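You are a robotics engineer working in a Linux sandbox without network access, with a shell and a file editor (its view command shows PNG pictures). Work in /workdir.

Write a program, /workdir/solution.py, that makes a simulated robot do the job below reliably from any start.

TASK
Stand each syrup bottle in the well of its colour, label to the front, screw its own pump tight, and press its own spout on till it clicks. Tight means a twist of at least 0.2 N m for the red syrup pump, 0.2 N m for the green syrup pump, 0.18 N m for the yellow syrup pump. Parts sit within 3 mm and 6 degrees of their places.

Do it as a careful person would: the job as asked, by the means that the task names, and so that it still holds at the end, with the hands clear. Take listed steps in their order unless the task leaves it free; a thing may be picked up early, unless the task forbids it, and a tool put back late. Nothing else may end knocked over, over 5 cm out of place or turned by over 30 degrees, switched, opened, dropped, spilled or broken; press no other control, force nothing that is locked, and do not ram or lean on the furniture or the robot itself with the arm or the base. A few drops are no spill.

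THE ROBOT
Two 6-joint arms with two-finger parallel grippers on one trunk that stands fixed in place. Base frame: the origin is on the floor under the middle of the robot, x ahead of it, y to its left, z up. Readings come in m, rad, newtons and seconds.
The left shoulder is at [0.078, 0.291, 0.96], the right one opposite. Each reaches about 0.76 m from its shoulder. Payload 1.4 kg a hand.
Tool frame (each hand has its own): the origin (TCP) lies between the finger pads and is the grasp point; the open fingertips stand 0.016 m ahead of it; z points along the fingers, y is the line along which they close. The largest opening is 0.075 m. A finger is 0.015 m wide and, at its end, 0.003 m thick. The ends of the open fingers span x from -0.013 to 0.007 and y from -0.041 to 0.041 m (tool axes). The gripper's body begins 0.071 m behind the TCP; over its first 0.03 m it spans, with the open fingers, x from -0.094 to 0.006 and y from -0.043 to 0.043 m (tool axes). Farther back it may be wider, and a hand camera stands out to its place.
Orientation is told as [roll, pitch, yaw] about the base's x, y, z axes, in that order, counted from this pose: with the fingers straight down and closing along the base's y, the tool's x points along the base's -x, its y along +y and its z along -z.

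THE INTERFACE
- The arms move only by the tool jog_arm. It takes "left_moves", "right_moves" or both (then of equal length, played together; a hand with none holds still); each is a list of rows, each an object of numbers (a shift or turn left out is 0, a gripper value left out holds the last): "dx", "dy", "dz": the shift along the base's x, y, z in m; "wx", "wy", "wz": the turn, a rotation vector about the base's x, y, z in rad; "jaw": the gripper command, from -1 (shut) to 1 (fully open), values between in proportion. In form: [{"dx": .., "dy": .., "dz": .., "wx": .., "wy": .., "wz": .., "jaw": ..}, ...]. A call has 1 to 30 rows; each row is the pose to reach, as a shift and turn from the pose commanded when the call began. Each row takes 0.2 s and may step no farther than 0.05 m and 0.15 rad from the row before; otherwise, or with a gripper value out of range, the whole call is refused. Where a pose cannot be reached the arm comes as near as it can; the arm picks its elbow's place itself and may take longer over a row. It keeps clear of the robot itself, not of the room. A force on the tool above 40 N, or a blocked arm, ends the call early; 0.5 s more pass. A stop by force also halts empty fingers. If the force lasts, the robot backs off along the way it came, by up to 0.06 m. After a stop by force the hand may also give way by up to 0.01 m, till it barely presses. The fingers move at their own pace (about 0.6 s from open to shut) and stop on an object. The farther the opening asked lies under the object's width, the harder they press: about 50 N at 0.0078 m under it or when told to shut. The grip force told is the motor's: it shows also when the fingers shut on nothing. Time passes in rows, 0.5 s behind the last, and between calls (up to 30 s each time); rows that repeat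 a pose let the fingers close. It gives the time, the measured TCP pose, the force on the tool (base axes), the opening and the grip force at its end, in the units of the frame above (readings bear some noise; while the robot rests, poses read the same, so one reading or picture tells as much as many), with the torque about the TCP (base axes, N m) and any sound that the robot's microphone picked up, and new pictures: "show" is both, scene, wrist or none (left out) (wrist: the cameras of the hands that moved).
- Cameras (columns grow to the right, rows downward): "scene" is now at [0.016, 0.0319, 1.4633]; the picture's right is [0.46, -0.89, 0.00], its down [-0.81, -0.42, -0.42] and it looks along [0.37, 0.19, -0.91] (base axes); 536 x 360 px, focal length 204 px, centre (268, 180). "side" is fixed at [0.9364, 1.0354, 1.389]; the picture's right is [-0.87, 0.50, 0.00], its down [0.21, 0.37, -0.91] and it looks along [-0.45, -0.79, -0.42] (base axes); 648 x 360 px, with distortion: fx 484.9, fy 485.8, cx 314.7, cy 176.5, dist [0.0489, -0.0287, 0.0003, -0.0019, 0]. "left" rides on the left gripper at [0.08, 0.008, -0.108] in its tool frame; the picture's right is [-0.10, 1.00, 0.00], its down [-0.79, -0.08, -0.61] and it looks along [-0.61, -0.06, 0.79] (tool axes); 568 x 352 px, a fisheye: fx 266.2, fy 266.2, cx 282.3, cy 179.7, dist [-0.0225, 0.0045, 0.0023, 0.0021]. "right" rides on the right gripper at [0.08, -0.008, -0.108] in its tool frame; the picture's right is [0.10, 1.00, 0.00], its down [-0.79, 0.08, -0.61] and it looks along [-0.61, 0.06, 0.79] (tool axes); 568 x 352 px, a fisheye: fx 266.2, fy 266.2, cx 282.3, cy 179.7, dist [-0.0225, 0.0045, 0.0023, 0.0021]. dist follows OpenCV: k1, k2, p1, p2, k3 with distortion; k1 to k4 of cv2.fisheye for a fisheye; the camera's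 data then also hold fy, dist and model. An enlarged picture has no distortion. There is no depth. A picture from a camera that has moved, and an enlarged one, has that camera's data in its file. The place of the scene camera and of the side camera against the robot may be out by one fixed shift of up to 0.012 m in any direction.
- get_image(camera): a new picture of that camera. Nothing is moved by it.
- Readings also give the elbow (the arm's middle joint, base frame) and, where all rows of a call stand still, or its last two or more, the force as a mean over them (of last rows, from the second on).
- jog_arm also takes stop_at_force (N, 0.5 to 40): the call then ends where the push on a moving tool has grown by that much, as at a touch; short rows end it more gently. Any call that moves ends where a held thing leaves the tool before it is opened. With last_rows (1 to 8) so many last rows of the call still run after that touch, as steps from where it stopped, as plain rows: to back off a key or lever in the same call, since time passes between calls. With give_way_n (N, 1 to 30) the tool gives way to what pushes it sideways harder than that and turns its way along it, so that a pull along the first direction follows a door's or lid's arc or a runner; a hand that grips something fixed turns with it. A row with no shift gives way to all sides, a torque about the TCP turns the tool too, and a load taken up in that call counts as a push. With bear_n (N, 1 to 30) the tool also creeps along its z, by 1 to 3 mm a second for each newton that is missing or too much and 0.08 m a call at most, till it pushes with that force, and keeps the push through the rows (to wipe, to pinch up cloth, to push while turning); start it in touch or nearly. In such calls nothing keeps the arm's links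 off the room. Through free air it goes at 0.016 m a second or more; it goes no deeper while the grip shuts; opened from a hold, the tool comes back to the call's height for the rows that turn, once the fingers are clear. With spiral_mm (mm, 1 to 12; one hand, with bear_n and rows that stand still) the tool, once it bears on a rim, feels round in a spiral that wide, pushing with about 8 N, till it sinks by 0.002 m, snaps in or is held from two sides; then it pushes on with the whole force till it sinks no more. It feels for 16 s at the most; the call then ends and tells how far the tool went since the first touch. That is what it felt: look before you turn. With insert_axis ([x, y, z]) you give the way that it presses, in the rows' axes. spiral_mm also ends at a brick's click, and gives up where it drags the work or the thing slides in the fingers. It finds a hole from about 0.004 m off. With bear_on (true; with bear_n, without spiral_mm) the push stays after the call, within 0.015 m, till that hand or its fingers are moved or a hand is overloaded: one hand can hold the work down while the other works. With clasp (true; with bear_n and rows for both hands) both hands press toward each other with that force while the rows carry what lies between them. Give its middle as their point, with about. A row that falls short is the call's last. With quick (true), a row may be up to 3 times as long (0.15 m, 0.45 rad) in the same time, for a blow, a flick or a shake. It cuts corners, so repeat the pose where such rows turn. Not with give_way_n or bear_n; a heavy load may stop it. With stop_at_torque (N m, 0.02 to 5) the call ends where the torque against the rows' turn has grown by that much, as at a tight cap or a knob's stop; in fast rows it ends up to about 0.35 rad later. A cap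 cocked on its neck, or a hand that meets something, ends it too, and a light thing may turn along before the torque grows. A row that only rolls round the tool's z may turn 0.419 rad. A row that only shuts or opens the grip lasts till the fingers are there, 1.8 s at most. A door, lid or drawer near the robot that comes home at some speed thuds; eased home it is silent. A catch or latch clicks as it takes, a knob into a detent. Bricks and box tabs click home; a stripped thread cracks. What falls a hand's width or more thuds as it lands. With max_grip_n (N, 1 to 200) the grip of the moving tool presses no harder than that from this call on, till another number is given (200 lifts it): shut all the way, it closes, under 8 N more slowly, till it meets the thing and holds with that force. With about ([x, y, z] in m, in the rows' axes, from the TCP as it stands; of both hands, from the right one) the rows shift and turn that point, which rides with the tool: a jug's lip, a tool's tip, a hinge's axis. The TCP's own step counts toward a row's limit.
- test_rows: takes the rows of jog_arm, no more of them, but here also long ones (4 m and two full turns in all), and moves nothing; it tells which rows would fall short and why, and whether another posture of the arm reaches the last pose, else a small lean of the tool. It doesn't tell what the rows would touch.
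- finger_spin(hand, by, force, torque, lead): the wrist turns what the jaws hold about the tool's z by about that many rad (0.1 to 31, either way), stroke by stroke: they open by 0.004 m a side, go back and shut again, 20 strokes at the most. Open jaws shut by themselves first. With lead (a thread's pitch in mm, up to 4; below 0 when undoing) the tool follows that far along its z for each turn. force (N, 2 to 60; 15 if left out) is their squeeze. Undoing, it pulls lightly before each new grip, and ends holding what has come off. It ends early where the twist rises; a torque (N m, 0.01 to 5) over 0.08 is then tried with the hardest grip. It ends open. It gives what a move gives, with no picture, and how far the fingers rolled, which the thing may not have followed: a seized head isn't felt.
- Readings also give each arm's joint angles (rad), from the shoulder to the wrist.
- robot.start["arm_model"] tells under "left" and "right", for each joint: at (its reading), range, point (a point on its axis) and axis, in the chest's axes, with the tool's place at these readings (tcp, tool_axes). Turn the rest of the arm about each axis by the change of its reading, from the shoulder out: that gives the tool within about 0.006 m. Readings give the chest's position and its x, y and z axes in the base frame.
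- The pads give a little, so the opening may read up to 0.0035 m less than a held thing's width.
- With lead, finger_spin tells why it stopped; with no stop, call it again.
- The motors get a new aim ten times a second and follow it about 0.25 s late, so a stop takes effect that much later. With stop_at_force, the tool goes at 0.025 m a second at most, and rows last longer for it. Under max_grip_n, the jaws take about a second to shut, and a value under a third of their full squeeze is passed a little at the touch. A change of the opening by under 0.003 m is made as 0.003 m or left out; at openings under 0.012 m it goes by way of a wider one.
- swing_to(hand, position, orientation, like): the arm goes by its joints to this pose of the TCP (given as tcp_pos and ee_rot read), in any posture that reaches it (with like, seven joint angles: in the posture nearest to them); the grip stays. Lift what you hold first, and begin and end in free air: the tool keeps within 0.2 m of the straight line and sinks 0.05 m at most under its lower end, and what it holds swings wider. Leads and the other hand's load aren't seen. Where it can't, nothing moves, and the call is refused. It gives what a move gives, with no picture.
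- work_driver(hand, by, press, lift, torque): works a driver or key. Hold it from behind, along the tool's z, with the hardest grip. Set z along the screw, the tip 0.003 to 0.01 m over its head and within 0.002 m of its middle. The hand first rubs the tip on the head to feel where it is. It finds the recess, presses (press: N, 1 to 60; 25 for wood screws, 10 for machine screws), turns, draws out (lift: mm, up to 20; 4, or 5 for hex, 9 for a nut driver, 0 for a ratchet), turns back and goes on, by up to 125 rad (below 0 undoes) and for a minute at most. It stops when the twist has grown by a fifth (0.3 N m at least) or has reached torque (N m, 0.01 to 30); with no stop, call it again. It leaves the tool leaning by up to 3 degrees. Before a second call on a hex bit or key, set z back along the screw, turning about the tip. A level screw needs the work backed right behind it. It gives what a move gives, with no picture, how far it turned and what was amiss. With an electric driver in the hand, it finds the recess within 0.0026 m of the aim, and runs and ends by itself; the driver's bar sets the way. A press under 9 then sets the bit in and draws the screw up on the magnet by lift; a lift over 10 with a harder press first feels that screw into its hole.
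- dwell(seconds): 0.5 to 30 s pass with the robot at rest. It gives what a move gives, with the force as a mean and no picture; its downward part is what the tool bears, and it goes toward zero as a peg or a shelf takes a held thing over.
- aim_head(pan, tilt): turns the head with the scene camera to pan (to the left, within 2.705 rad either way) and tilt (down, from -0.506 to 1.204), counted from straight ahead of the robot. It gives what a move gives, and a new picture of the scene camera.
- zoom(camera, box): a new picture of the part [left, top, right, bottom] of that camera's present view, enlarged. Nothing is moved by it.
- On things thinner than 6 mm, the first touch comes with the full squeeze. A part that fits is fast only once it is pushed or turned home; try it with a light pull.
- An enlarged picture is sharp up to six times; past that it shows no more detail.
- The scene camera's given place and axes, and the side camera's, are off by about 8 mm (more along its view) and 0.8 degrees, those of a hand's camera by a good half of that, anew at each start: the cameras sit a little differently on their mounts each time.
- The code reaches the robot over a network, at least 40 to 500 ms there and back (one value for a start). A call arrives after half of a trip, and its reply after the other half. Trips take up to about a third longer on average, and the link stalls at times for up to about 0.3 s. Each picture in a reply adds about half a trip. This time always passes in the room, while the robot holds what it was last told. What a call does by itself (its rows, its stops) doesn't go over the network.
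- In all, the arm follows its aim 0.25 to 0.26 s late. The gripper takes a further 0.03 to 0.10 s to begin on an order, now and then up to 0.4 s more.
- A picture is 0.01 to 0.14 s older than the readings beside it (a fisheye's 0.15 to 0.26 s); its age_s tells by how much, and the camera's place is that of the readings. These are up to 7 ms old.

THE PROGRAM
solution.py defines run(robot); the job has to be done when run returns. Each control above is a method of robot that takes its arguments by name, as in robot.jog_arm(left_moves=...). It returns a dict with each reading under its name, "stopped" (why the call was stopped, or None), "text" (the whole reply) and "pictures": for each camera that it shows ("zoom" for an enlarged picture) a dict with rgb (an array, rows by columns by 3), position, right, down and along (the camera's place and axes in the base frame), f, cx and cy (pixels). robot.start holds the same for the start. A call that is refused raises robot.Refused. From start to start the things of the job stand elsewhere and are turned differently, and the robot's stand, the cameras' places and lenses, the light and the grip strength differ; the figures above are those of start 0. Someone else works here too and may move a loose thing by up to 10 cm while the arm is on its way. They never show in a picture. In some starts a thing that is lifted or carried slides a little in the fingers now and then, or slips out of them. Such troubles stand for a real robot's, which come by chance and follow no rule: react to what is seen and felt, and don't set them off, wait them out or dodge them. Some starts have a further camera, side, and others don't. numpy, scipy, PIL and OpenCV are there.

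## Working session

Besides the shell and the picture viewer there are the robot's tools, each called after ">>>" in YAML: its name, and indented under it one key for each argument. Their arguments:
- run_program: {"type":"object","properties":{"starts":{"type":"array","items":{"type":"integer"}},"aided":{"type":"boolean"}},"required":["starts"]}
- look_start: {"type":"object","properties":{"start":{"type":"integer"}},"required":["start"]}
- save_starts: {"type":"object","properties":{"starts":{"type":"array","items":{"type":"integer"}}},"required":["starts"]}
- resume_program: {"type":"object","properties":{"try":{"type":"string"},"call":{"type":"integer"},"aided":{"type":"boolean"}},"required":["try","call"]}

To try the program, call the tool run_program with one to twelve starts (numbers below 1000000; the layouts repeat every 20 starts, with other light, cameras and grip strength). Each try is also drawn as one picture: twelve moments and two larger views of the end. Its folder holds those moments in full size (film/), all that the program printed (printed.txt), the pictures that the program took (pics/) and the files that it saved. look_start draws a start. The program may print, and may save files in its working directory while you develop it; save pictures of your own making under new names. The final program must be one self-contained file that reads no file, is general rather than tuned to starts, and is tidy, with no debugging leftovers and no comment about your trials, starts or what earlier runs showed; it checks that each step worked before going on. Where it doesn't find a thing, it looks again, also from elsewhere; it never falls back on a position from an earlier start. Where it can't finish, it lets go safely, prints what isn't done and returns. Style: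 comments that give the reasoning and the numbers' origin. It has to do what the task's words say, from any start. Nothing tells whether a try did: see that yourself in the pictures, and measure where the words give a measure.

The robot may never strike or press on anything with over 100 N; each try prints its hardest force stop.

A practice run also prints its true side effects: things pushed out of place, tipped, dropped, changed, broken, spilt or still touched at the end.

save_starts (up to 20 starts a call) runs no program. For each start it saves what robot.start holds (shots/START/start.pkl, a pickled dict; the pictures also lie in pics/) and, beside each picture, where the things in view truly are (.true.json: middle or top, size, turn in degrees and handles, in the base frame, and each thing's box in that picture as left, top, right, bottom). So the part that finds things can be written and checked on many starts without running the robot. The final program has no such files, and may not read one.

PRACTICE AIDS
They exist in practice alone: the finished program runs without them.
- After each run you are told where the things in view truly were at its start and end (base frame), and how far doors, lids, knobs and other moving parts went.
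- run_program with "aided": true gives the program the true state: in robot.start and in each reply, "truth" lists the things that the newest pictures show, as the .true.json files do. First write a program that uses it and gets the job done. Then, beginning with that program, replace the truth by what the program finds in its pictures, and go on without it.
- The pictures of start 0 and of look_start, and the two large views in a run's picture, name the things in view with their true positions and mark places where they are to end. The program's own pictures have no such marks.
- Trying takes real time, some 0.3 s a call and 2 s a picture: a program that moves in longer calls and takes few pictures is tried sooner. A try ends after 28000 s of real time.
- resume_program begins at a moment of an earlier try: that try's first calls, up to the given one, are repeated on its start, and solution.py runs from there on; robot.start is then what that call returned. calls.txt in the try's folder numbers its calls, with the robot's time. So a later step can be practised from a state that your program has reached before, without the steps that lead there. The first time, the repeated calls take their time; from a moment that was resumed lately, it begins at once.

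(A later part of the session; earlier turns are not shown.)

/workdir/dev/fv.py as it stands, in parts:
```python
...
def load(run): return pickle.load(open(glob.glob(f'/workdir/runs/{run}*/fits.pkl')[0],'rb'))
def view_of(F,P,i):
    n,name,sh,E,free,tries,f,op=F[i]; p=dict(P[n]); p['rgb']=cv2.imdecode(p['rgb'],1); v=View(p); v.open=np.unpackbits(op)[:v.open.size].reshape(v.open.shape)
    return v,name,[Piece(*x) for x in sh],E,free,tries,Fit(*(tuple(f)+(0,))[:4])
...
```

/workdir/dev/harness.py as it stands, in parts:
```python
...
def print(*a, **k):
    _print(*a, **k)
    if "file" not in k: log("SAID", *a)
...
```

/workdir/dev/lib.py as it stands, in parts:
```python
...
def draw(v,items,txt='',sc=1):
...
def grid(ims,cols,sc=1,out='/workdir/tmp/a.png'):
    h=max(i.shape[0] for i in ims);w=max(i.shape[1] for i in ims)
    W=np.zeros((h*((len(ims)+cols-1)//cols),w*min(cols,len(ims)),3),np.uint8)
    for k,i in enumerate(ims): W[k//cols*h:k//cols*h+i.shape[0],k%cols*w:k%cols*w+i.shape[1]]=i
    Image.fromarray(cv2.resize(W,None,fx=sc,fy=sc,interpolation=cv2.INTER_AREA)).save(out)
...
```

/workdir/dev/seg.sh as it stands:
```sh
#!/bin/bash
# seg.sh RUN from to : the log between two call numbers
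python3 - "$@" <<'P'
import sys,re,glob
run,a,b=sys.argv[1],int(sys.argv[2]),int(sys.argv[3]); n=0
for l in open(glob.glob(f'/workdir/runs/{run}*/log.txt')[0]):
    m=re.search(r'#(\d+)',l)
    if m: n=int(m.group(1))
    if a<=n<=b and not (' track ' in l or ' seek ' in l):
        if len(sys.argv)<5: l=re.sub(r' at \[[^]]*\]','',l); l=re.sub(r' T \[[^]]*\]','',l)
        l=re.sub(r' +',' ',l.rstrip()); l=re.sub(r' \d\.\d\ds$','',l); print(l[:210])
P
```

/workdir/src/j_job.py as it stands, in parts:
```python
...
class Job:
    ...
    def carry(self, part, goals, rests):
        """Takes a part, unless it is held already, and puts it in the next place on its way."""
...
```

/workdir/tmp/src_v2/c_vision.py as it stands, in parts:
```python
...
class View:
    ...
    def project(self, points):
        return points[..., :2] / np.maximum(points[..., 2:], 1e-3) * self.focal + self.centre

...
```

```bash
cd /workdir/dev; cat fv.py; cat lib.py; cd ../runs; for r in 035_start71 035_start78 035_start66 035_start68 035_start74; do echo == $r; grep -E "^(STEP|SAID|MOVED)" $r/log.txt | cut -c1-125 | grep -B1 -A1 -E "SAID|MOVED" | grep -v '^--' | head -32; done
```

```text
# fv.py RUN fit indices... : draws the fits
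from lib import *
import sys,os
def load(run): return pickle.load(open(glob.glob(f'/workdir/runs/{run}*/fits.pkl')[0],'rb'))
def view_of(F,P,i):
    n,name,sh,E,free,tries,f,op=F[i]; p=dict(P[n]); p['rgb']=cv2.imdecode(p['rgb'],1); v=View(p); v.open=np.unpackbits(op)[:v.open.size].reshape(v.open.shape)
    return v,name,[Piece(*x) for x in sh],E,free,tries,Fit(*(tuple(f)+(0,))[:4])
if __name__=='__main__':
    F,P=load(sys.argv[1]); ims=[]; a=sys.argv[2:]; idx=[]
    for x in a: idx+=list(range(int(x.split('-')[0]),int(x.split('-')[-1])+1))
    for i in idx:
        if i>=len(F): break
        v,name,sh,E,free,tries,f=view_of(F,P,i)
        ims.append(draw(v,[(sh,f.pose if f.pose is not None else E)],f'{i} {name} {f.score:.2f}'))
    n=len(ims); grid(ims,min(n,3) if n<=6 else 4,1 if n<=3 else 0.8 if n<=6 else 0.62)
import glob,pickle,json,time
from PIL import Image
for _f in sorted(glob.glob('/workdir/src/[a-y]_*.py')): exec(compile(open(_f).read(),_f,'exec'))
np.set_printoptions(precision=4,suppress=True,linewidth=200)
def draw(v,items,txt='',sc=1):
    im=np.clip(v.rgb,0,255).astype(np.uint8).copy(); im[v.open==0]//=2
    if sc!=1: im=cv2.resize(im,None,fx=sc,fy=sc,interpolation=cv2.INTER_CUBIC)
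    for sh,T in items:
        if T is None: continue
        for u in v.edges(sh,T,np.linalg.norm(T[:3,3])/v.focal*7/sc)[1]:
            if abs(u).max()<5000: cv2.circle(im,tuple(np.round(((u+.5)*sc-.5)*16).astype(int)),12,(0,0,255),-1,cv2.LINE_AA,4)
    cv2.putText(im,txt,(4,18),0,0.6,(255,0,255),2)
    return im
def grid(ims,cols,sc=1,out='/workdir/tmp/a.png'):
    h=max(i.shape[0] for i in ims);w=max(i.shape[1] for i in ims)
    W=np.zeros((h*((len(ims)+cols-1)//cols),w*min(cols,len(ims)),3),np.uint8)
    for k,i in enumerate(ims): W[k//cols*h:k//cols*h+i.shape[0],k%cols*w:k%cols*w+i.shape[1]]=i
    Image.fromarray(cv2.resize(W,None,fx=sc,fy=sc,interpolation=cv2.INTER_AREA)).save(out)
def true_pose(t):
    n=t['name']; c=np.array(t['centre']); y=(t['yaw']+90)*DEG
    if 'stand' in n: return upright([c[0],c[1],0.767],y)
    if 'bottle' in n: return upright(c-[0,0,0.06],y)
    if 'spout' in n: return upright(c-[0,0,0.011]+0.0145*heading(y)*0,y)
    return upright(c+[0,0,0.0255],y)
def shape_of(n):
    c=n.split()[0]
    return stand_shape() if 'stand' in n else bottle_shape(c) if 'bottle' in n else spout_shape(c) if 'spout' in n else pump_shape(c)
def pic(run,n):
    j=json.load(open(f'/workdir/runs/{run}/pics/{n}.json')); j['rgb']=np.array(Image.open(f'/workdir/runs/{run}/pics/{n}.png').convert('RGB')); return j
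== 035_start71
STEP into_well #56 the yellow bottle to the stand [472.11 130.37 739.  ] left az 0 tilt 30
SAID the yellow bottle has caught on its well
STEP into_well #101 the yellow bottle to the stand [472.11 130.37 739.  ] left az 0 tilt 31
SAID the stand is not where it was
STEP set_down #107 the yellow bottle to None [345.   0. 730.] left az -90 tilt 31
MOVED #111 corner cap [52.  0.  0.] {'centre': [0.43, -0.113, 0.398], 'size': [0.017, 0.017, 0.019], 'yaw': -90.0, 'tilt': 0,
MOVED #112 corner cap [-52.   0.   0.] {'centre': [0.378, -0.113, 0.398], 'size': [0.017, 0.017, 0.019], 'yaw': -90.0, 'tilt'
MOVED #112 corner cap [52.  0.  0.] {'centre': [0.43, -0.113, 0.398], 'size': [0.017, 0.017, 0.019], 'yaw': -90.0, 'tilt': 0,
MOVED #113 corner cap [-52.   0.   0.] {'centre': [0.378, -0.113, 0.398], 'size': [0.017, 0.017, 0.019], 'yaw': -90.0, 'tilt'
MOVED #113 corner cap [52.  0.  0.] {'centre': [0.43, -0.113, 0.398], 'size': [0.017, 0.017, 0.019], 'yaw': -90.0, 'tilt': 0,
SAID the yellow bottle finds nothing to stand on
STEP into_well #113 the yellow bottle to the stand [472.2  130.33 739.  ] left az 1 tilt 31
SAID the yellow bottle is not where it was
STEP take #137 the green bottle [535.46 310.64 734.  ] left az -85 tilt 20
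STEP take #223 the yellow bottle [472.2  130.31 739.  ] left az -0 tilt 20
SAID the yellow bottle is not where it was
STEP take #232 the yellow bottle [472.21 130.33 739.  ] left az -90 tilt 30
SAID the yellow bottle is not where it was
STEP take #241 the yellow bottle [472.21 130.32 739.  ] left az -0 tilt 10
SAID the yellow bottle is not where it was
STEP take #250 the green pump [ 360.81 -196.27  833.  ] right az -3 tilt 30
== 035_start78
STEP into_well #113 the green bottle to the stand [467.15  41.   739.  ] left az -31 tilt 31
MOVED #139 red syrup bottle [-4.  2. -1.] {'centre': [0.554, 0.015, 0.799], 'size': [0.048, 0.048, 0.12], 'yaw': 148.0, 'tilt
SAID the stand is not where it was
STEP into_well #157 the green bottle to the stand [467.24  40.96 739.  ] left az -33 tilt 30
SAID the green bottle does not stand on the floor of its well
STEP take #181 the yellow bottle [390.18 259.81 734.  ] left az -5 tilt 20
STEP into_well #192 the yellow bottle to the stand [395.23  85.96 739.  ] left az -122 tilt 21
MOVED #195 green syrup bottle [ 9. -7.  5.] {'centre': [0.483, 0.061, 0.794], 'size': [0.048, 0.048, 0.12], 'yaw': -8.0, 'til
MOVED #199 green syrup bottle [ 4. -3.  2.] {'centre': [0.485, 0.058, 0.793], 'size': [0.048, 0.048, 0.12], 'yaw': 150.0, 'ti
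MOVED #233 green syrup bottle [1. 3. 4.] {'centre': [0.486, 0.063, 0.795], 'size': [0.048, 0.048, 0.12], 'yaw': 5.0, 'tilt': 
STEP take #239 the green bottle [468.38  39.25 736.14] left az -32 tilt 20
SAID the green bottle is not where it was
STEP take #248 the green bottle [468.39  39.24 736.14] right az 58 tilt 40
SAID the green bottle is not where it was
STEP take #257 the green bottle [468.38  39.24 736.14] right az 58 tilt 30
SAID the green bottle is not where it was
STEP take #266 the green bottle [468.37  39.24 736.14] left az -32 tilt 30
SAID the stand is not where it was
STEP take #279 the green bottle [468.41  39.25 736.14] left az -32 tilt 20
SAID the green bottle is not where it was
STEP take #288 the red pump [ 568.04 -241.69  833.  ] right az 27 tilt 40
STEP tighten #332 the red pump
MOVED #346 red syrup bottle [ 1. -2. 10.] {'centre': [0.558, 0.013, 0.809], 'size': [0.048, 0.048, 0.12], 'yaw': 147.0, 'tilt
MOVED #347 red syrup bottle [ -2.   2. -10.] {'centre': [0.556, 0.015, 0.799], 'size': [0.048, 0.048, 0.12], 'yaw': 148.0, 't
MOVED #356 red syrup bottle [ 1. -2.  6.] {'centre': [0.557, 0.013, 0.805], 'size': [0.048, 0.048, 0.12], 'yaw': 147.0, 'tilt
MOVED #357 red syrup bottle [-1.  1. -6.] {'centre': [0.556, 0.014, 0.799], 'size': [0.048, 0.048, 0.12], 'yaw': 147.0, 'tilt
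MOVED #362 red syrup bottle [ 1. -1.  6.] {'centre': [0.557, 0.013, 0.805], 'size': [0.048, 0.048, 0.12], 'yaw': 148.0, 'tilt
MOVED #363 red syrup bottle [-1.  2. -6.] {'centre': [0.556, 0.015, 0.799], 'size': [0.048, 0.048, 0.12], 'yaw': 148.0, 'tilt
MOVED #369 red syrup bottle [ 1. -1.  5.] {'centre': [0.557, 0.013, 0.804], 'size': [0.048, 0.048, 0.12], 'yaw': 147.0, 'tilt
MOVED #370 red syrup bottle [-1.  2. -5.] {'centre': [0.556, 0.015, 0.799], 'size': [0.048, 0.048, 0.12], 'yaw': 148.0, 'tilt
MOVED #375 red syrup bottle [ 1. -2.  4.] {'centre': [0.557, 0.013, 0.803], 'size': [0.048, 0.048, 0.12], 'yaw': 147.0, 'tilt
MOVED #376 red syrup bottle [-1.  2. -4.] {'centre': [0.556, 0.015, 0.799], 'size': [0.048, 0.048, 0.12], 'yaw': 148.0, 'tilt
== 035_start66
STEP take #130 the red pump [ 573.49 -227.29  833.  ] right az 19 tilt 35
SAID the rack is not where it was
STEP take #136 the red pump [ 573.48 -227.25  833.  ] right az -11 tilt 35
STEP into_hole #150 the red pump to the red bottle [400.75 148.78 853.  ] right az 54 tilt 34
SAID the stand is not where it was
STEP into_hole #156 the red pump to the rack [ 573.48 -227.25  833.  ] right az -13 tilt 35
STEP into_hole #552 the red pump to the red bottle [401.27 149.11 853.  ] right az 55 tilt 34
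SAID the stand is not where it was
STEP into_hole #558 the red pump to the red bottle [401.26 149.12 853.  ] right az 55 tilt 35
STEP press_home #823 the red spout to the red pump [401.42 149.2  878.  ] left az -13 tilt 41
SAID All three bottles are done.
== 035_start68
STEP into_well #31 the yellow bottle to the stand [515.42 109.69 739.  ] left az 26 tilt 31
SAID the stand is not where it was
STEP into_well #39 the yellow bottle to the stand [515.44 109.63 739.  ] left az 26 tilt 31
SAID the stand is not where it was
STEP set_down #47 the yellow bottle to None [420. 175. 730.] left az -60 tilt 31
STEP into_well #164 the yellow bottle to the stand [515.44 109.79 739.  ] left az 25 tilt 20
SAID the stand is not where it was
STEP take #188 the yellow bottle [515.58 109.9  739.  ] left az -64 tilt 30
STEP press_home #910 the red spout to the red pump [363.15  35.17 878.  ] right az 75 tilt 31
SAID All three bottles are done.
== 035_start74
STEP into_well #119 the yellow bottle to the stand [481.61  92.28 739.  ] left az -10 tilt 31
SAID no arm can take the red pump to its place
SAID no arm can take the red pump to its place
STEP take #150 the green pump [ 411.21 -133.77  833.  ] left az -27 tilt 35
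STEP take #533 the red pump [ 412.23 -134.76  833.  ] left az -27 tilt 35
SAID the rack is not where it was
STEP take #541 the red pump [ 412.16 -134.85  833.  ] left az -12 tilt 35
MOVED #554 green pump spout [-7.  4.  0.] {'centre': [0.492, -0.045, 0.745], 'size': [0.028, 0.057, 0.022], 'yaw': 70.0, 'til
MOVED #554 yellow pump spout [-7.  0.  0.] {'centre': [0.57, -0.039, 0.745], 'size': [0.028, 0.057, 0.022], 'yaw': -89.0, 'ti
MOVED #554 syrup pump tray [-9.  4.  0.] {'centre': [0.488, -0.082, 0.781], 'size': [0.19, 0.27, 0.103], 'yaw': -89.0, 'tilt'
STEP into_hole #555 the red pump to the red bottle [511.5  259.85 853.  ] left az -10 tilt 46
STEP press_home #856 the yellow spout to the yellow pump [481.32  92.62 878.  ] left az -30 tilt 41
SAID All three bottles are done.
```

```bash
cd /workdir; dev/seg.sh 035_start78 113 180 | grep -v check_load | cut -c1-170 | head -100
```

```text
 fit168 #113 picture the green bottle f461 score 0.46 shown 0.86 m 0.24 d [ 0.13 -0.92 0.71] [-0.56 -0.13 -0.07]
STEP into_well #113 the green bottle to the stand [467.15 41. 739. ] left az -31 tilt 31
 #114 t240 l n11 to [64.29 78.79 44.19] [ 7.17 -11.01 -31.67] w47.4 F [0.7, -0.8, -1.3]
 fit173 #115 picture the green bottle f354 score 0.43 shown 0.84 m 0.18 d [ 0.01 -0.42 0.21] [-0.21 -0.27 -0.26]
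 fit178 #115 first_look the stand f354 score 0.77 shown 0.36 m 0.92 d [-2.05 1.31 -0.55] [-0.71 -0.42 0.55]
 #116 t244 l n9 to [ 37.71 -20.83 -16.7 ] [-0.45 0.2 0.3 ] w47.4 F [-0.8, 0.9, 0.1]
 fit179 #117 picture the green bottle f344 score 0.29 shown 0.82 m 0.26 d [ 0.08 -0.25 0.16] [-0.28 0.29 -0.12]
 fit184 #117 look the stand f344 score 1.00 shown 0.32 m 0.96 d [-2.38 -1. -0.52] [0.22 0.17 0.34]
 #118 t248 l n11 to [ 1.84 5.54 -22.47] [ 0.35 -0.17 0.18] w47.4 F [-0.5, -0.5, 0.0]
 fit185 #119 picture the green bottle f342 score 0.42 shown 0.81 m 0.32 d [0.3 0.56 0.16] [ 0.31 -0.1 0.31]
 fit190 #119 look the stand f342 score 0.66 shown 0.32 m 0.90 d [-0.28 -0.5 -0.29] [ 0.01 -0.27 0.03]
OFF the green bottle [21.39 3.06 58.86] [ 2.32 -12.91 0.11] F [-0.5 -0.5 0. ]
 #120 t251 l n8 to [ -0.83 1.14 -13.22] [ 0.4 0.27 -0.05] w47.4 F [-1.6, 1.2, 1.3]
 fit191 #121 picture the green bottle f342 score 0.36 shown 0.82 m 0.25 d [ 0.19 -0.01 0.23] [ 0.08 -0.13 0.02]
 fit196 #121 look the stand f342 score 0.67 shown 0.32 m 0.90 d [ 0.83 0.76 -0.57] [-0.29 0.11 -0.15]
OFF the green bottle [20.7 3.78 46. ] [ 2.17 -12.97 0.15] F [-1.6 1.2 1.3]
 #122 t255 l n8 to [-9.01 -2.38 -7.73] [ 0.65 0.29 -0.04] w47.4 F [-2.1, 1.0, 6.1]
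 fit197 #123 picture the green bottle f341 score 0.39 shown 0.82 m 0.28 d [ 0.01 0.1 -0.35] [0.07 0.01 0.01]
 fit202 #123 look the stand f341 score 0.62 shown 0.33 m 0.88 d [ 0.6 -0.78 -0.88] [-0.16 -0.2 0.01]
OFF the green bottle [21.56 2.61 45.63] [ 3.14 -15.01 0.38] F [-2.1 1. 6.1]
 #124 t261 l n23 to [-22.94 -3.55 -14.81] [-0.09 1.74 -0.15] {'stop_at_force': 12} w47.4 F [-1.6, 1.3, 13.5]
 #125 t263 l n8 to [ 0. 0. -6.] [0. 0. 0.] {'stop_at_force': 12} w47.4 F [-3.0, 0.4, 7.0] stopped in row 7 (left hand): the force on the tool changed by as much as was as
 fit203 #126 picture the green bottle f342 score 0.45 shown 0.72 m 0.43 d [-0.01 -0.09 0.36] [-0.05 -0.01 -0.04]
 fit208 #126 look the stand f342 score 0.42 shown 0.43 m 0.78 d [ 1.95 -0.12 1.5 ] [0.26 0.33 0.11]
OFF the green bottle [22.03 -1.22 46.22] [ 3.11 -18.24 0.66] F [-3. 0.4 7. ]
 #127 t267 l n9 to [ 0.3 0.24 44.37] [0.02 0. 0.13] w47.4 F [-0.2, 0.6, -1.5]
 #128 t273 l n29 to [ -0.41 -0.72 -31.75] [-15.09 15.75 -2.44] w47.4 F [-2.2, 0.4, -0.3]
 fit209 #129 picture the green bottle f360 score 0.36 shown 0.81 m 0.25 d [-0.03 0.53 2.73] [0.56 0.17 0.36]
 fit214 #129 look the stand f360 score 1.00 shown 0.41 m 0.94 d [-2.55 1.26 -1.45] [ 0.62 -0.12 -0.16]
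OFF the green bottle [ 2.92 -19.35 58.79] [-11.67 -2.73 0.33] F [-2.2 0.4 -0.3]
 #130 t277 l n9 to [ 1.88 1.22 -15.06] [-0.74 -0.17 -0.37] w47.4 F [-3.5, 2.8, 7.9]
 fit215 #131 picture the green bottle f355 score 0.40 shown 0.80 m 0.26 d [-0. -0.27 3.45] [-0.2 -0.07 -0.07]
 fit220 #131 look the stand f355 score 1.00 shown 0.44 m 0.93 d [ 1.87 0.42 -1.29] [-0.09 -0.08 -0.2 ]
OFF the green bottle [ 0.7 -16.43 50.87] [-12.34 -1.76 0.26] F [-3.5 2.8 7.9]
 #132 t281 l n8 to [ 0.11 6.21 -12.64] [-0.27 -0.78 -0.18] w47.4 F [-9.1, 8.2, 24.7]
 fit221 #133 picture the green bottle f337 score 0.29 shown 0.81 m 0.24 d [ 0.19 0.53 -0.53] [0.52 0.44 0.02]
 fit226 #133 look the stand f337 score 1.00 shown 0.46 m 0.94 d [ 0.47 -0.5 -2.94] [-0.23 0.36 0.06]
OFF the green bottle [ 4.36 -17.78 50.94] [-14.93 -3.29 -0.09] F [-9.1 8.2 24.7]
 #134 t287 l n24 to [ -5.1 20.59 -19.12] [1.65 0.43 0.18] {'stop_at_force': 12} w47.4 F [-12.6, 6.5, 29.7]
 #135 t290 l n8 to [ 0. 0. -6.] [0. 0. 0.] {'stop_at_force': 12} w47.4 F [-11.0, 5.9, 29.1]
 #136 t294 l n20 to [ 1.76 -7.58 -6.98] [6.85 1.37 0.37] {'stop_at_force': 12} w47.4 F [-8.7, 1.6, 26.9]
 #137 t298 l n17 to [ 2.73 -11.78 -8.44] [5.87 1.18 0.32] {'stop_at_force': 12} w47.4 F [-7.7, 5.0, 15.4] stopped in row 15 (left hand): the force on the tool changed by 
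 fit227 #138 picture the green bottle f318 score 0.40 shown 0.69 m 0.37 d [0.14 0.15 0.98] [0.01 0.21 0.05]
 fit232 #138 look the stand f318 score 1.00 shown 0.51 m 0.86 d [-2.1 -0.55 2.1 ] [-0.31 0.07 0.44]
OFF the green bottle [ 48.45 -47.88 52.38] [ -9.75 -10.93 -0.34] F [-7.7 5. 15.4]
MOVED #139 red syrup bottle [-4. 2. -1.] {'centre': [0.554, 0.015, 0.799], 'size': [0.048, 0.048, 0.12], 'yaw': 148.0, 'tilt': 0, 'foot_top_z': [0.739, 0.859]}
 #139 t301 l n9 to [ 0.42 0.09 44.25] [-0.04 0.05 0.08] w47.4 F [-0.4, 0.2, -1.9]
 #140 t308 l n30 to [-37.86 43.27 -34.15] [21.87 12.8 2.83] w47.4 F [-0.9, 0.7, 0.6]
 #141 t309 l n4 to [-1.26 1.44 -1.14] [0.73 0.43 0.09] w47.4 F [-1.3, 0.6, 1.2]
 fit233 #142 picture the green bottle f326 score 0.31 shown 0.80 m 0.25 d [0.44 0.22 0.4 ] [ 0.17 -1.07 -0.2 ]
 fit238 #142 look the stand f326 score 0.70 shown 0.29 m 0.83 d [ 4.72 -1.95 1.69] [-0.37 -0.05 -1.46]
OFF the green bottle [-5.59 19.43 43.98] [11.29 4.04 2.39] F [-1.3 0.6 1.2]
 #143 t313 l n7 to [-0.61 -0.66 -2.32] [ 1.33 -0.57 -2.19] w47.4 F [0.2, -1.2, 5.5]
 fit239 #144 picture the green bottle f325 score 0.34 shown 0.79 m 0.28 d [-0.15 0.16 0.64] [0. 0.15 0.24]
 fit244 #144 look the stand f325 score 0.67 shown 0.28 m 0.86 d [-0.45 2.02 0.17] [ 0.01 -0.08 0.05]
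OFF the green bottle [-7.75 19.91 44.51] [12.97 3.25 0.61] F [ 0.2 -1.2 5.5]
 #145 t316 l n7 to [ 4.55 -8.87 -6.54] [-0.27 -0.05 -0.54] w47.4 F [-2.2, 0.0, 12.4]
 fit245 #146 picture the green bottle f322 score 0.33 shown 0.80 m 0.28 d [-0.14 0.03 -0.36] [-0.07 0.08 0.46]
 fit250 #146 look the stand f322 score 0.65 shown 0.28 m 0.87 d [-0.23 0.11 -1.5 ] [-0.15 -0.15 0.04]
OFF the green bottle [-5.47 18.93 42.9 ] [14.48 2.97 0.32] F [-2.2 0. 12.4]
 #147 t322 l n22 to [ 6.31 -21.37 -13.28] [-1.31 0.2 -0.39] {'stop_at_force': 12} w47.4 F [0.0, 3.1, 9.8]
 #148 t325 l n8 to [ 0. 0. -6.] [0. 0. 0.] {'stop_at_force': 12} w47.4 F [1.8, 0.5, 10.4]
 #149 t329 l n20 to [-1.78 7.69 -8.89] [-6.9 -1.13 -0.36] {'stop_at_force': 12} w47.4 F [3.2, -0.5, 9.4]
 #150 t333 l n17 to [ -2.71 11.7 -10.08] [-5.91 -0.97 -0.31] {'stop_at_force': 12} w47.4 F [2.8, -1.0, 7.8]
 #151 t336 l n10 to [ 0. 0. -9.] [0. 0. 0.] {'stop_at_force': 12} w47.4 F [3.0, 0.5, 9.0]
 fit251 #152 picture the green bottle f320 score 0.46 shown 0.68 m 0.45 d [-0.05 -0.02 -1.35] [ 0.06 -0.07 0.03]
 fit256 #152 look the stand f320 score 0.35 shown 0.43 m 0.61 d [ 1.6 -1.74 0.35] [ 0.6 -0.08 0.45]
SAID the stand is not where it was
 #153 t340 l n11 to [17.33 -6.7 51.11] [-1. -3.59 -0.94] w47.4 F [-0.1, -0.2, -1.3]
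 #154 t344 l n16 to [-97.4 288.94 111.36] [-2.02 1.58 33.53] w47.4 F [-0.4, 0.4, -0.5]
STEP into_well #157 the green bottle to the stand [467.24 40.96 739. ] left az -33 tilt 30
 #158 t357 l n17 to [ 50.62 -264.57 -64.16] [ -9.38 -5.38 -33.29] w47.4 F [-0.2, 0.1, 0.0]
 fit267 #159 picture the green bottle f345 score 0.25 shown 0.83 m 0.19 d [ 0.19 0.06 -0.02] [ 0.03 -0.18 0.06]
 fit272 #159 first_look the stand f345 score 0.55 shown 0.51 m 0.73 d [-3.92 1.29 2.15] [0.96 0.06 0.93]
 #160 t361 l n9 to [ 33.82 -23.46 -18.53] [-1.76 -1.05 1.4 ] w47.4 F [-2.1, 0.5, -1.2]
 fit273 #161 picture the green bottle f366 score 0.24 shown 0.85 m 0.22 d [ 0.41 -0.14 0.01] [-0.13 -0.08 -0.17]
 fit278 #161 look the stand f366 score 0.60 shown 0.43 m 0.77 d [2.24 0.03 0.77] [ 0.29 -0.05 -0.09]
 #162 t364 l n5 to [ 0.11 -0.71 -4.63] [-0.31 -0.53 0.78] w47.4 F [0.5, 0.1, 0.3]
 fit279 #163 picture the green bottle f361 score 0.21 shown 0.85 m 0.19 d [ 0.01 0.12 -0.04] [ 0.02 0.17 -0.03]
 fit284 #163 look the stand f361 score 0.63 shown 0.42 m 0.80 d [-0.14 -0.43 -0.1 ] [ 0.04 -0.06 0.02]
OFF the green bottle [ 5.93 -21.19 58.6 ] [-12.76 -2.68 -0.68] F [0.5 0.1 0.3]
 #164 t367 l n8 to [ -1.13 1.12 -13.09] [-0.09 0.03 0.48] w47.4 F [-0.1, 0.3, 0.7]
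 fit285 #165 picture the green bottle f353 score 0.26 shown 0.84 m 0.23 d [-0.4 -0.11 0.04] [0.02 0.67 0.07]
 fit290 #165 look the stand f353 score 0.59 shown 0.46 m 0.80 d [-0.26 0.55 -0.36] [-0.22 0.19 0.12]
OFF the green bottle [ 5.69 -19.2 45.53] [-12.53 -3.31 -0.26] F [-0.1 0.3 0.7]
 #166 t370 l n7 to [-1.92 8.77 -7.51] [-0.23 0.44 0.08] w47.4 F [-0.2, -0.3, -1.0]
 fit291 #167 picture the green bottle f344 score 0.21 shown 0.83 m 0.18 d [-0.22 0.17 -0.05] [ 0.07 -0.16 0.11]
 fit296 #167 look the stand f344 score 0.52 shown 0.45 m 0.73 d [-2.45 -0.17 0.22] [-0.08 -0.03 0.16]
OFF the green bottle [ 3.14 -10.9 35.94] [-12.58 -3.07 0.64] F [-0.2 -0.3 -1. ]
 #168 t376 l n18 to [-3.71 18.34 -8.49] [ 0.02 0.09 -0.48] {'stop_at_force': 12} w47.4 F [1.3, -1.0, -1.3]
 #169 t378 l n8 to [ 0. 0. -6.] [0. 0. 0.] {'stop_at_force': 12} w47.4 F [0.1, 0.4, 0.2]
 #170 t383 l n20 to [ 1.91 -8.22 -6.54] [6.82 1.44 0.59] {'stop_at_force': 12} w47.4 F [-1.7, 0.7, -0.2]
 #171 t387 l n17 to [ 2.88 -12.37 -8.13] [5.85 1.24 0.51] {'stop_at_force': 12} w47.4 F [-0.8, 2.0, 0.0]
 #172 t390 l n10 to [ 0. 0. -9.] [-0. -0. 0.] {'stop_at_force': 12} w47.4 F [-0.9, 0.4, 0.7]
 fit297 #173 picture the green bottle f339 score 0.35 shown 0.74 m 0.31 d [ 0.03 -0.09 0.09] [ 0. -0.01 -0.08]
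 fit302 #173 look the stand f339 score 0.47 shown 0.42 m 0.63 d [ 3.25 -0.57 0.68] [ 0.03 0.01 -0.61]
OFF the green bottle [ 2.17 0.53 -4.43] [-0.55 -0.11 1.01] F [-0.9 0.4 0.7]
 #174 t392 l n3 to [0. 0. 0.] [0. 0. 0.] w64.4 F [-1.5, 1.2, 0.4]
 #175 t395 l n10 to [-38.18 22.61 79.36] [-0.62 -0.28 0.36] w64.4 F [0.4, -0.3, -0.5]
 fit303 #176 look the stand f520 score 0.77 shown 0.76 m 0.86 d [-2.98 0.21 0.07] [-0.14 -0.38 0.22]
```

```bash
cd /workdir; ls runs/035_start78/pics | head -5; head -c 600 runs/035_start78/pics/$(ls runs/035_start78/pics | sed -n 21p); echo; cat dev/mont.py; grep -c . runs/035_start78/calls.txt 2>/dev/null; dev/seg.sh 035_start78 100 113 | grep -v check_load| cut -c1-150
```

```text
000_left.json
000_left.png
000_right.json
000_right.png
000_scene.json
{"position": [0.0342, 0.0162, 1.4739], "right": [0.1977, -0.9803, 0.0], "down": [-0.8248, -0.1663, -0.5404], "along": [0.5298, 0.1068, -0.8414], "f": 606.3, "cx": 272.5, "cy": 181.1, "age_s": 0.075}
import sys,glob
from PIL import Image,ImageDraw
def mont(files,out,cols=3,scale=1.0):
    ims=[Image.open(f).convert('RGB') for f in files]
    w=int(max(i.width for i in ims)*scale);h=int(max(i.height for i in ims)*scale)
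    W=Image.new('RGB',(w*min(cols,len(ims)),h*((len(ims)+cols-1)//cols)))
    for k,(i,f) in enumerate(zip(ims,files)):
        i=i.resize((int(i.width*scale),int(i.height*scale)),Image.LANCZOS)
        ImageDraw.Draw(i).text((3,3),f.split('/')[-1],fill=(255,0,255))
        W.paste(i,((k%cols)*w,(k//cols)*h))
    W.save(out)
if __name__=='__main__':
    mont(sys.argv[3:],'/workdir/tmp/a.png',int(sys.argv[1]),float(sys.argv[2]))
STEP take #100 the green bottle [371.62 -13.81 730. ] left az -0 tilt 30
 #101 t220 l n23 to [ 101.76 -513.35 -110.66] [ 5.56 -13.14 -40.06] w64.4 F [-1.1, 1.0, 0.3]
 fit164 #102 first_look the green bottle f590 score 0.85 shown 1.00 m 0.72 d [ 5.18 -1.41 2.65] [ 0.41 -0.5 0.35]
 #103 t222 l n7 to [-0.5 -3.53 3.14] [-0.17 -1.31 0.31] w64.4 F [0.5, 0.0, -1.1]
 fit165 #104 look the green bottle f684 score 0.83 shown 1.00 m 0.72 d [ 0.71 -0.69 1.37] [ 0.28 -0.1 -0.1 ]
 #105 t224 l n6 to [ 22.44 -1.71 -35.67] [-0.27 -0.88 0.16] w64.4 F [-0.8, 1.1, -0.6]
 fit166 #106 look the green bottle f558 score 0.83 shown 1.00 m 0.66 d [-2.23 0.73 -1. ] [-0.01 0.25 0.29]
 #107 t228 l n8 to [ 23.24 2.24 -41.47] [ 0.74 0.28 -0.12] {'stop_at_force': 12} w64.4 F [-1.9, 1.5, 0.3]
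 fit167 #108 look the green bottle f430 score 0.73 shown 0.96 m 0.61 d [ 0. -0.06 0.31] [ 0.36 -0.14 -0.11]
 #109 t230 l n5 to [ 0.05 -1.03 -0.19] [0. 0. 0.] w64.4 F [-0.8, -0.8, 1.7]
 #110 t231 l n5 to [ 0.09 -1.09 -0.86] [0. 0. 0.] w64.4 F [-0.5, 0.9, 1.0]
 #111 t233 l n3 to [0. 0. 0.] [0. 0. 0.] {'max_grip_n': 45} w47.4 F [-0.4, 1.0, 0.0]
 #112 t236 l n9 to [ 0.26 -0.27 45.38] [-0.08 -0.29 -0.03] w47.4 F [0.4, 0.9, -0.8]
 fit168 #113 picture the green bottle f461 score 0.46 shown 0.86 m 0.24 d [ 0.13 -0.92 0.71] [-0.56 -0.13 -0.07]
STEP into_well #113 the green bottle to the stand [467.15 41. 739. ] left az -31 tilt 31
```

```bash
cd /workdir; ls runs/035_start78/pics | sed -n 100,140p | tr '\n' ' '; ls runs/035_start62; head -5 runs/035_start62/calls.txt
```

```text
125_zoom.png 127_zoom.json 127_zoom.png 130_zoom.json 130_zoom.png 132_zoom.json 132_zoom.png 137_zoom.json 137_zoom.png 140_zoom.json 140_zoom.png 142_zoom.json 142_zoom.png 144_zoom.json 144_zoom.png 146_zoom.json 146_zoom.png 149_zoom.json 149_zoom.png 152_zoom.json 152_zoom.png 156_zoom.json 156_zoom.png 158_zoom.json 158_zoom.png 160_zoom.json 160_zoom.png 166_zoom.json 166_zoom.png 171_zoom.json 171_zoom.png 173_zoom.json 173_zoom.png 175_zoom.json 175_zoom.png 182_zoom.json 182_zoom.png 186_zoom.json 186_zoom.png 187_zoom.json 187_zoom.png calls.txt
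film
film.png
fits.pkl
log.txt
pics
printed.txt
solution.py
1 2.4 s jog_arm
2 3.8 s jog_arm
3 3.9 s zoom
4 5.5 s jog_arm
5 5.7 s zoom
```

```bash
cd /workdir; python3 - <<'P'
import glob,json,re
fs=sorted(glob.glob('runs/035_start78/pics/*_zoom.json'),key=lambda f:int(f.split('/')[-1].split('_')[0]))
print([(f.split('/')[-1][:3],round(json.load(open(f))['f'])) for f in fs[48:90]])
P
```

```text
[('137', 461), ('140', 354), ('142', 344), ('144', 342), ('146', 342), ('149', 341), ('152', 342), ('156', 360), ('158', 355), ('160', 337), ('166', 318), ('171', 326), ('173', 325), ('175', 322), ('182', 320), ('186', 574), ('187', 606), ('188', 638), ('190', 345), ('192', 366), ('195', 361), ('197', 353), ('199', 344), ('206', 339), ('209', 520), ('210', 848), ('212', 574), ('213', 606), ('214', 638), ('217', 597), ('219', 732), ('221', 592), ('223', 449), ('226', 481), ('228', 357), ('231', 375), ('233', 375), ('235', 365), ('237', 370), ('241', 373), ('246', 373), ('248', 373)]
```

```bash
cd /workdir/runs/035_start78/pics; python3 /workdir/dev/mont.py 4 0.6 132_zoom.png 137_zoom.png 140_zoom.png 146_zoom.png 149_zoom.png 152_zoom.png 166_zoom.png 182_zoom.png 190_zoom.png 199_zoom.png 206_zoom.png 209_zoom.png
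```

```text
(no output)
```

View /workdir/tmp/a.png

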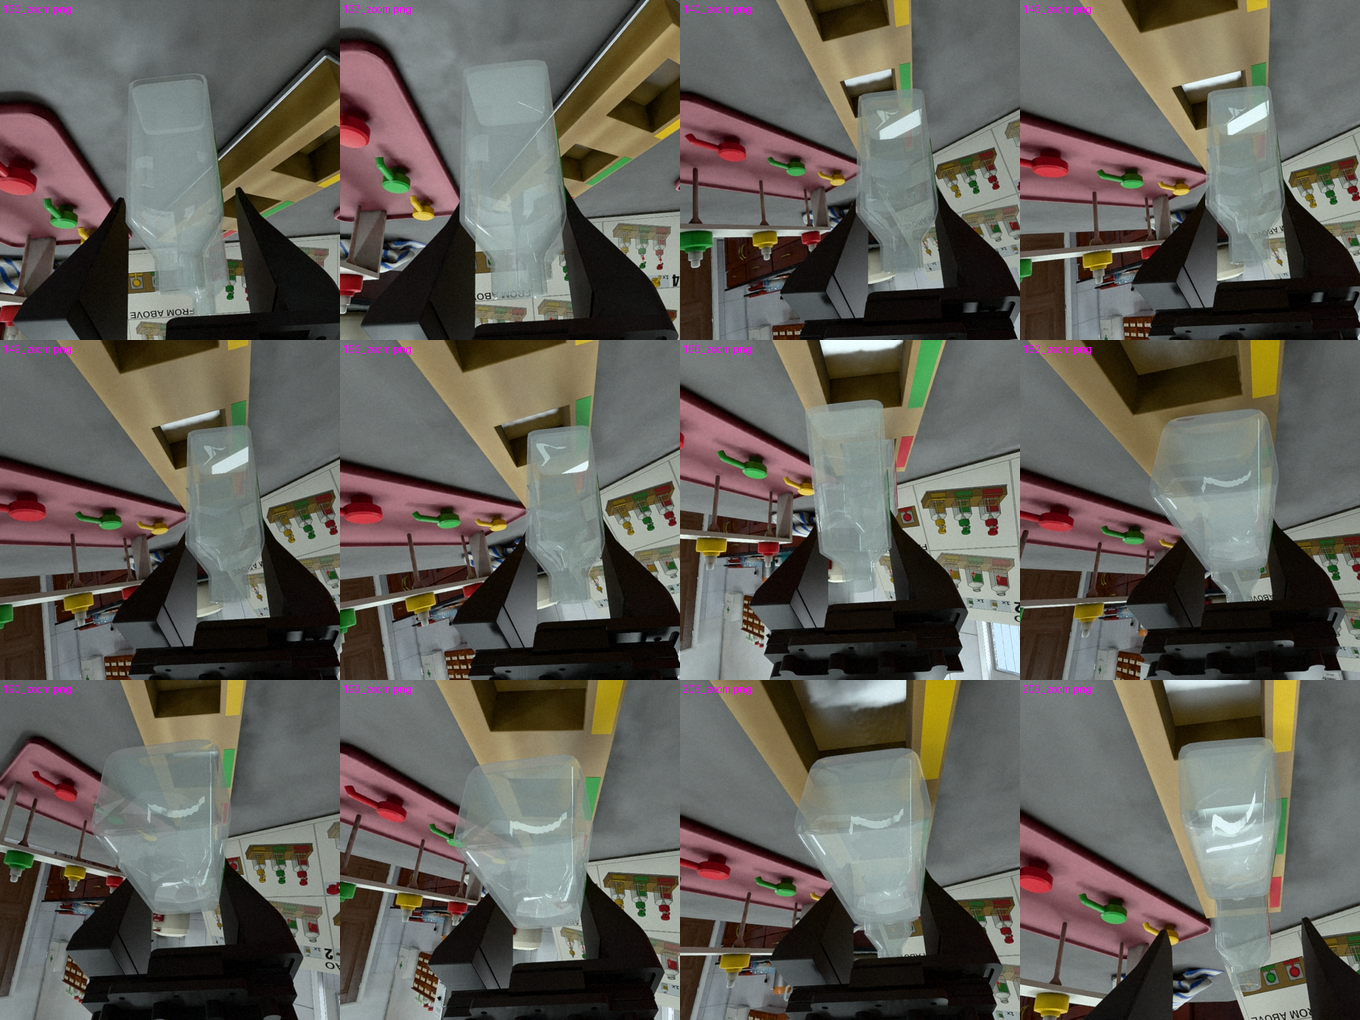

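```bash
cd /workdir; dev/seg.sh 035_start78 113 123 | grep -E "fit.*bottle" | cut -c1-150; dev/seg.sh 035_start71 50 70 | grep -E "fit.*bottle|OFF|STEP" | cut -c1-150 | head -40
```

```text
 fit168 #113 picture the green bottle f461 score 0.46 shown 0.86 m 0.24 d [ 0.13 -0.92 0.71] [-0.56 -0.13 -0.07]
 fit169 #113 check_load the green bottle f461 score 0.43 shown 0.89 m 0.22 d [-0. -2.86 2.36] [ 9.74 0.58 -0.09]
 fit170 #113 check_load the green bottle f461 score 0.35 shown 0.87 m 0.20 d [ 0.2 -0.83 -0.68] [-0.17 -0.19 -0.33]
 fit171 #113 check_load the green bottle f461 score 0.50 shown 0.86 m 0.28 d [0.27 0.15 0.66] [-1.98 0.15 0.18]
 fit172 #113 check_load the green bottle f461 score 0.47 shown 0.86 m 0.26 d [ 0.35 2.22 -6.37] [-4.34 0.17 0.14]
 fit173 #115 picture the green bottle f354 score 0.43 shown 0.84 m 0.18 d [ 0.01 -0.42 0.21] [-0.21 -0.27 -0.26]
 fit174 #115 check_load the green bottle f354 score 0.33 shown 0.88 m 0.19 d [-0.08 0.85 -0.15] [-0.05 0.14 0.2 ]
 fit175 #115 check_load the green bottle f354 score 0.34 shown 0.85 m 0.20 d [-0.03 -0.54 1.19] [-0.24 -0.25 -0.08]
 fit176 #115 check_load the green bottle f354 score 0.38 shown 0.84 m 0.18 d [-0.13 -0.03 -2.93] [ 1.64 -0.09 -0.06]
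 fit177 #115 check_load the green bottle f354 score 0.39 shown 0.82 m 0.28 d [0.59 4.15 7.2 ] [ 0.4 -0.56 0.45]
 fit179 #117 picture the green bottle f344 score 0.29 shown 0.82 m 0.26 d [ 0.08 -0.25 0.16] [-0.28 0.29 -0.12]
 fit180 #117 check_load the green bottle f344 score 0.38 shown 0.84 m 0.22 d [ 0.44 1.7 -0.65] [ 1.19 -1.25 -0.07]
 fit181 #117 check_load the green bottle f344 score 0.35 shown 0.82 m 0.24 d [0.17 0.82 3.77] [1.36 0.24 0.22]
 fit182 #117 check_load the green bottle f344 score 0.30 shown 0.81 m 0.26 d [ 0.02 -0.55 0.17] [-0.32 0.26 -0.09]
 fit183 #117 check_load the green bottle f344 score 0.33 shown 0.80 m 0.24 d [ 0.05 -1.19 -0.81] [ 1.21 -0.26 0.21]
 fit185 #119 picture the green bottle f342 score 0.42 shown 0.81 m 0.32 d [0.3 0.56 0.16] [ 0.31 -0.1 0.31]
 fit186 #119 check_load the green bottle f342 score 0.35 shown 0.85 m 0.23 d [ 0.15 -0.62 5.78] [ 0.82 -0.31 0.03]
 fit187 #119 check_load the green bottle f342 score 0.35 shown 0.85 m 0.23 d [ 0.1 -1.17 -0.96] [ 1.08 -0.32 -0.04]
 fit188 #119 check_load the green bottle f342 score 0.41 shown 0.81 m 0.31 d [0.24 0.22 0.12] [-0.25 -0.07 0.14]
 fit189 #119 check_load the green bottle f342 score 0.39 shown 0.79 m 0.31 d [ 0.04 -1.4 0.08] [ 1.16 -0.11 0.03]
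 fit191 #121 picture the green bottle f342 score 0.36 shown 0.82 m 0.25 d [ 0.19 -0.01 0.23] [ 0.08 -0.13 0.02]
 fit192 #121 check_load the green bottle f342 score 0.38 shown 0.86 m 0.23 d [ 0.03 2.05 -0.99] [-0.33 -0.02 -0.04]
 fit193 #121 check_load the green bottle f342 score 0.34 shown 0.84 m 0.22 d [0.1 0.1 0.59] [-1.09 -0.03 0.11]
 fit194 #121 check_load the green bottle f342 score 0.36 shown 0.82 m 0.25 d [ 0.19 -0.32 0.25] [ 0.34 -0.13 0. ]
 fit195 #121 check_load the green bottle f342 score 0.44 shown 0.78 m 0.33 d [-0.18 -5.96 4.51] [2.49 0.13 0.05]
 fit197 #123 picture the green bottle f341 score 0.39 shown 0.82 m 0.28 d [ 0.01 0.1 -0.35] [0.07 0.01 0.01]
 fit198 #123 check_load the green bottle f341 score 0.38 shown 0.86 m 0.24 d [-0.17 1.84 -1.3 ] [-0. -0.02 -0.02]
 fit199 #123 check_load the green bottle f341 score 0.33 shown 0.84 m 0.21 d [-0.1 0.01 -1.31] [-0.72 -0.13 0.01]
 fit200 #123 check_load the green bottle f341 score 0.40 shown 0.82 m 0.27 d [ 0.07 -1.46 -0.17] [ 1.63 -0. 0.03]
 fit201 #123 check_load the green bottle f341 score 0.41 shown 0.78 m 0.34 d [ 0.22 -4.05 4.33] [3.57 0.45 0.11]
 fit96 #50 look the yellow bottle f425 score 0.73 shown 0.96 m 0.67 d [-0.08 -2.09 0.65] [-0.51 -0.03 -0.29]
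 fit97 #56 picture the yellow bottle f439 score 0.48 shown 0.83 m 0.34 d [-0.19 -0.83 1.51] [ 0.1 0.11 -0.35]
 fit98 #56 check_load the yellow bottle f439 score 0.31 shown 0.89 m 0.22 d [ 0.47 -2.26 -0.48] [ 1.73 -0.36 0.56]
 fit99 #56 check_load the yellow bottle f439 score 0.48 shown 0.83 m 0.32 d [-0.15 -1.28 8.4 ] [ 0.44 0.14 -0.37]
 fit100 #56 check_load the yellow bottle f439 score 0.49 shown 0.83 m 0.33 d [-0.15 -1.17 1.44] [ 0.35 0.14 -0.39]
 fit101 #56 check_load the yellow bottle f439 score 0.49 shown 0.83 m 0.32 d [-0.16 -1.08 -5.53] [ 0.29 0.14 -0.38]
STEP into_well #56 the yellow bottle to the stand [472.11 130.37 739. ] left az 0 tilt 30
 fit102 #58 picture the yellow bottle f335 score 0.45 shown 0.83 m 0.22 d [ 0.21 0.04 -0.21] [ 0.12 -0.35 -0.28]
 fit103 #58 check_load the yellow bottle f335 score 0.37 shown 0.89 m 0.18 d [ 0.42 -1.12 -0.92] [ 0.85 -0.32 -0.11]
 fit104 #58 check_load the yellow bottle f335 score 0.35 shown 0.85 m 0.17 d [ 0.35 -1.68 -0.97] [ 2.22 -0.22 -0.24]
 fit105 #58 check_load the yellow bottle f335 score 0.46 shown 0.83 m 0.22 d [ 0.29 -0.77 -0.43] [ 0.78 -0.27 -0.34]
 fit106 #58 check_load the yellow bottle f335 score 0.35 shown 0.81 m 0.21 d [ 0.25 -1.47 5.19] [ 1.05 -0.28 -0.22]
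 fit108 #60 picture the yellow bottle f369 score 0.36 shown 0.84 m 0.19 d [-0.02 -0.05 0.22] [ 0.22 0.05 -0.08]
 fit109 #60 check_load the yellow bottle f369 score 0.34 shown 0.88 m 0.17 d [ 0. -1.32 -0.48] [ 1.18 -0.25 0.3 ]
 fit110 #60 check_load the yellow bottle f369 score 0.30 shown 0.86 m 0.16 d [-0.02 -0.67 -1.92] [-1.13 -0.06 -0.09]
 fit111 #60 check_load the yellow bottle f369 score 0.36 shown 0.83 m 0.21 d [-0.02 -0.9 0.67] [-2.18 0.01 -0.04]
 fit112 #60 check_load the yellow bottle f369 score 0.28 shown 0.84 m 0.15 d [ 0.05 -2.39 1.97] [2.46 0.02 0.01]
 fit114 #63 picture the yellow bottle f369 score 0.42 shown 0.84 m 0.23 d [-0.05 -0.29 -0.3 ] [ 0.08 -0.13 -0.03]
 fit115 #63 check_load the yellow bottle f369 score 0.33 shown 0.89 m 0.19 d [ 0.31 -0.42 0.19] [-12.49 -0.13 0.01]
 fit116 #63 check_load the yellow bottle f369 score 0.37 shown 0.87 m 0.20 d [ 0.45 -2.18 -3.18] [-8.9 -0.12 -0.04]
 fit117 #63 check_load the yellow bottle f369 score 0.32 shown 0.83 m 0.26 d [ 0.12 -3.61 -0.44] [-1.06 -0.55 0. ]
 fit118 #63 check_load the yellow bottle f369 score 0.30 shown 0.83 m 0.24 d [ 0.16 -3.29 -7.34] [-1.25 -0.51 0.05]
OFF the yellow bottle [13.99 14.73 57.37] [ 9.32 -8.74 0.17] F [-0.5 -0.1 0.4]
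 fit120 #65 picture the yellow bottle f369 score 0.45 shown 0.84 m 0.24 d [-0.01 -0.16 -0.04] [0.23 0.04 0.01]
 fit121 #65 check_load the yellow bottle f369 score 0.36 shown 0.89 m 0.17 d [ 0.15 -0.75 1.83] [-11.35 -0.37 -0. ]
 fit122 #65 check_load the yellow bottle f369 score 0.34 shown 0.87 m 0.18 d [-0.19 3.02 0.95] [-10.57 -0.12 0.12]
 fit123 #65 check_load the yellow bottle f369 score 0.48 shown 0.86 m 0.25 d [-0.04 -0.78 -0.18] [ 0.77 -0.02 0. ]
 fit124 #65 check_load the yellow bottle f369 score 0.35 shown 0.85 m 0.25 d [-0.25 -5.55 -4.91] [2.82 0.5 0.45]
OFF the yellow bottle [13.85 14.08 43.7 ] [ 9.02 -8.74 -0.15] F [-0.5 0.2 0.7]
 fit126 #67 picture the yellow bottle f369 score 0.46 shown 0.83 m 0.24 d [-0.03 -0.1 0.1 ] [ 0.15 -0.04 0.06]
 fit127 #67 check_load the yellow bottle f369 score 0.38 shown 0.89 m 0.18 d [0.21 0.26 0.96] [-12.85 -0.22 0.13]
 fit128 #67 check_load the yellow bottle f369 score 0.39 shown 0.89 m 0.17 d [ 0.33 -0.34 -5.2 ] [-11.88 -0.27 0.08]
 fit129 #67 check_load the yellow bottle f369 score 0.43 shown 0.86 m 0.23 d [ 0.02 -0.59 0.01] [0.58 0.03 0.04]
 fit130 #67 check_load the yellow bottle f369 score 0.34 shown 0.84 m 0.19 d [ 0.1 -1.61 -1.24] [1.46 0.07 0.18]
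OFF the yellow bottle [ 7.82 8.32 36.65] [ 8.95 -8.52 -0.95] F [-0.4 0.4 0.1]
```

```bash
cd /workdir/dev; grep -E "fit.*(picture|check_load).*bottle" ../runs/035_start62/log.txt | head -8 | cut -c1-120; grep -E "fit.*picture.*bottle" ../runs/035_start68/log.txt | head -8 | cut -c1-120; cat > t30.py <<'P'
from fv import *
ims=[]
for run,i in [a.split(':') for a in sys.argv[1:]]:
    F,P=load(run); v,name,sh,E,free,tries,f=view_of(F,P,int(i))
    u=v.project(carry(f.pose,np.vstack([p.points for p in sh if p.paint!='cover']))); lo=np.maximum(u.min(0)-30,0).astype(int); hi=(u.max(0)+30).astype(int)
    for it in ([],[(sh,f.pose)]): ims.append(draw(v,it,'',1.6)[int(lo[1]*1.6):int(hi[1]*1.6),int(lo[0]*1.6):int(hi[0]*1.6)])
grid(ims,4)
P
```

```text
  fit76 #31 picture the red bottle f484 score 1.00 shown 0.86 m 0.54 d [-1.29  0.24  0.48] [0.01 0.45 0.05] 0.27s
  fit77 #33 picture the red bottle f340 score 1.00 shown 0.85 m 0.45 d [ 0.25 -0.09 -0.18] [-0.16  0.08 -0.32] 0.23s
  fit79 #35 picture the red bottle f374 score 1.00 shown 0.85 m 0.48 d [-0.15 -0.04  0.21] [-0.16 -0.26 -0.21] 0.23s
  fit81 #37 picture the red bottle f370 score 1.00 shown 0.85 m 0.49 d [-0.01  0.02  0.02] [ 0.06 -0.16  0.05] 0.23s
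  fit83 #39 picture the red bottle f372 score 1.00 shown 0.85 m 0.47 d [-0.02  0.03 -0.03] [0.08 0.16 0.07] 0.22s
  fit85 #41 picture the red bottle f373 score 1.00 shown 0.85 m 0.47 d [ 0.05 -0.01 -0.05] [ 0.11 -0.02  0.12] 0.22s
  fit87 #47 picture the red bottle f370 score 1.00 shown 0.81 m 0.67 d [-0.13 -0.05  0.1 ] [-0.06  0.13 -0.17] 0.19s
  fit102 #67 picture the green bottle f509 score 1.00 shown 0.91 m 0.51 d [ -0.32   0.07 -15.08] [-0.2   0.07 -0.69] 0.2
  fit82 #31 picture the yellow bottle f448 score 0.35 shown 0.83 m 0.32 d [-0.42  1.92 -0.66] [1.31 0.25 0.1 ] 0.21s
  fit87 #33 picture the yellow bottle f331 score 0.30 shown 0.86 m 0.21 d [0.24 0.09 2.02] [0.18 0.22 0.06] 0.16s
  fit93 #35 picture the yellow bottle f364 score 0.37 shown 0.83 m 0.25 d [ 0.06 -0.11  0.09] [-0.13  0.12 -0.06] 0.20s
  fit109 #41 picture the yellow bottle f326 score 0.34 shown 0.83 m 0.21 d [ 0.   -0.17 -0.01] [ 0.03 -0.13 -0.05] 0.18s
  fit115 #43 picture the yellow bottle f362 score 0.31 shown 0.83 m 0.21 d [-0.02 -0.11 -0.1 ] [-0.01  0.07 -0.05] 0.17s
  fit131 #49 picture the yellow bottle f331 score 0.34 shown 0.83 m 0.22 d [ 0.16 -0.56 -0.13] [-0.14 -0.17 -0.43] 0.16s
  fit149 #70 picture the green bottle f442 score 1.00 shown 0.86 m 0.55 d [-3.77  0.23 -1.09] [-0.2   1.29 -0.4 ] 0.23s
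  fit150 #72 picture the green bottle f441 score 1.00 shown 0.86 m 0.54 d [-0.06 -0.06  0.01] [-0.12  0.04 -0.25] 0.24s
```

```bash
cd /workdir/dev; python3 t30.py 035_start62:76 035_start62:79 035_start68:82 035_start68:93
```

```text
(no output)
```

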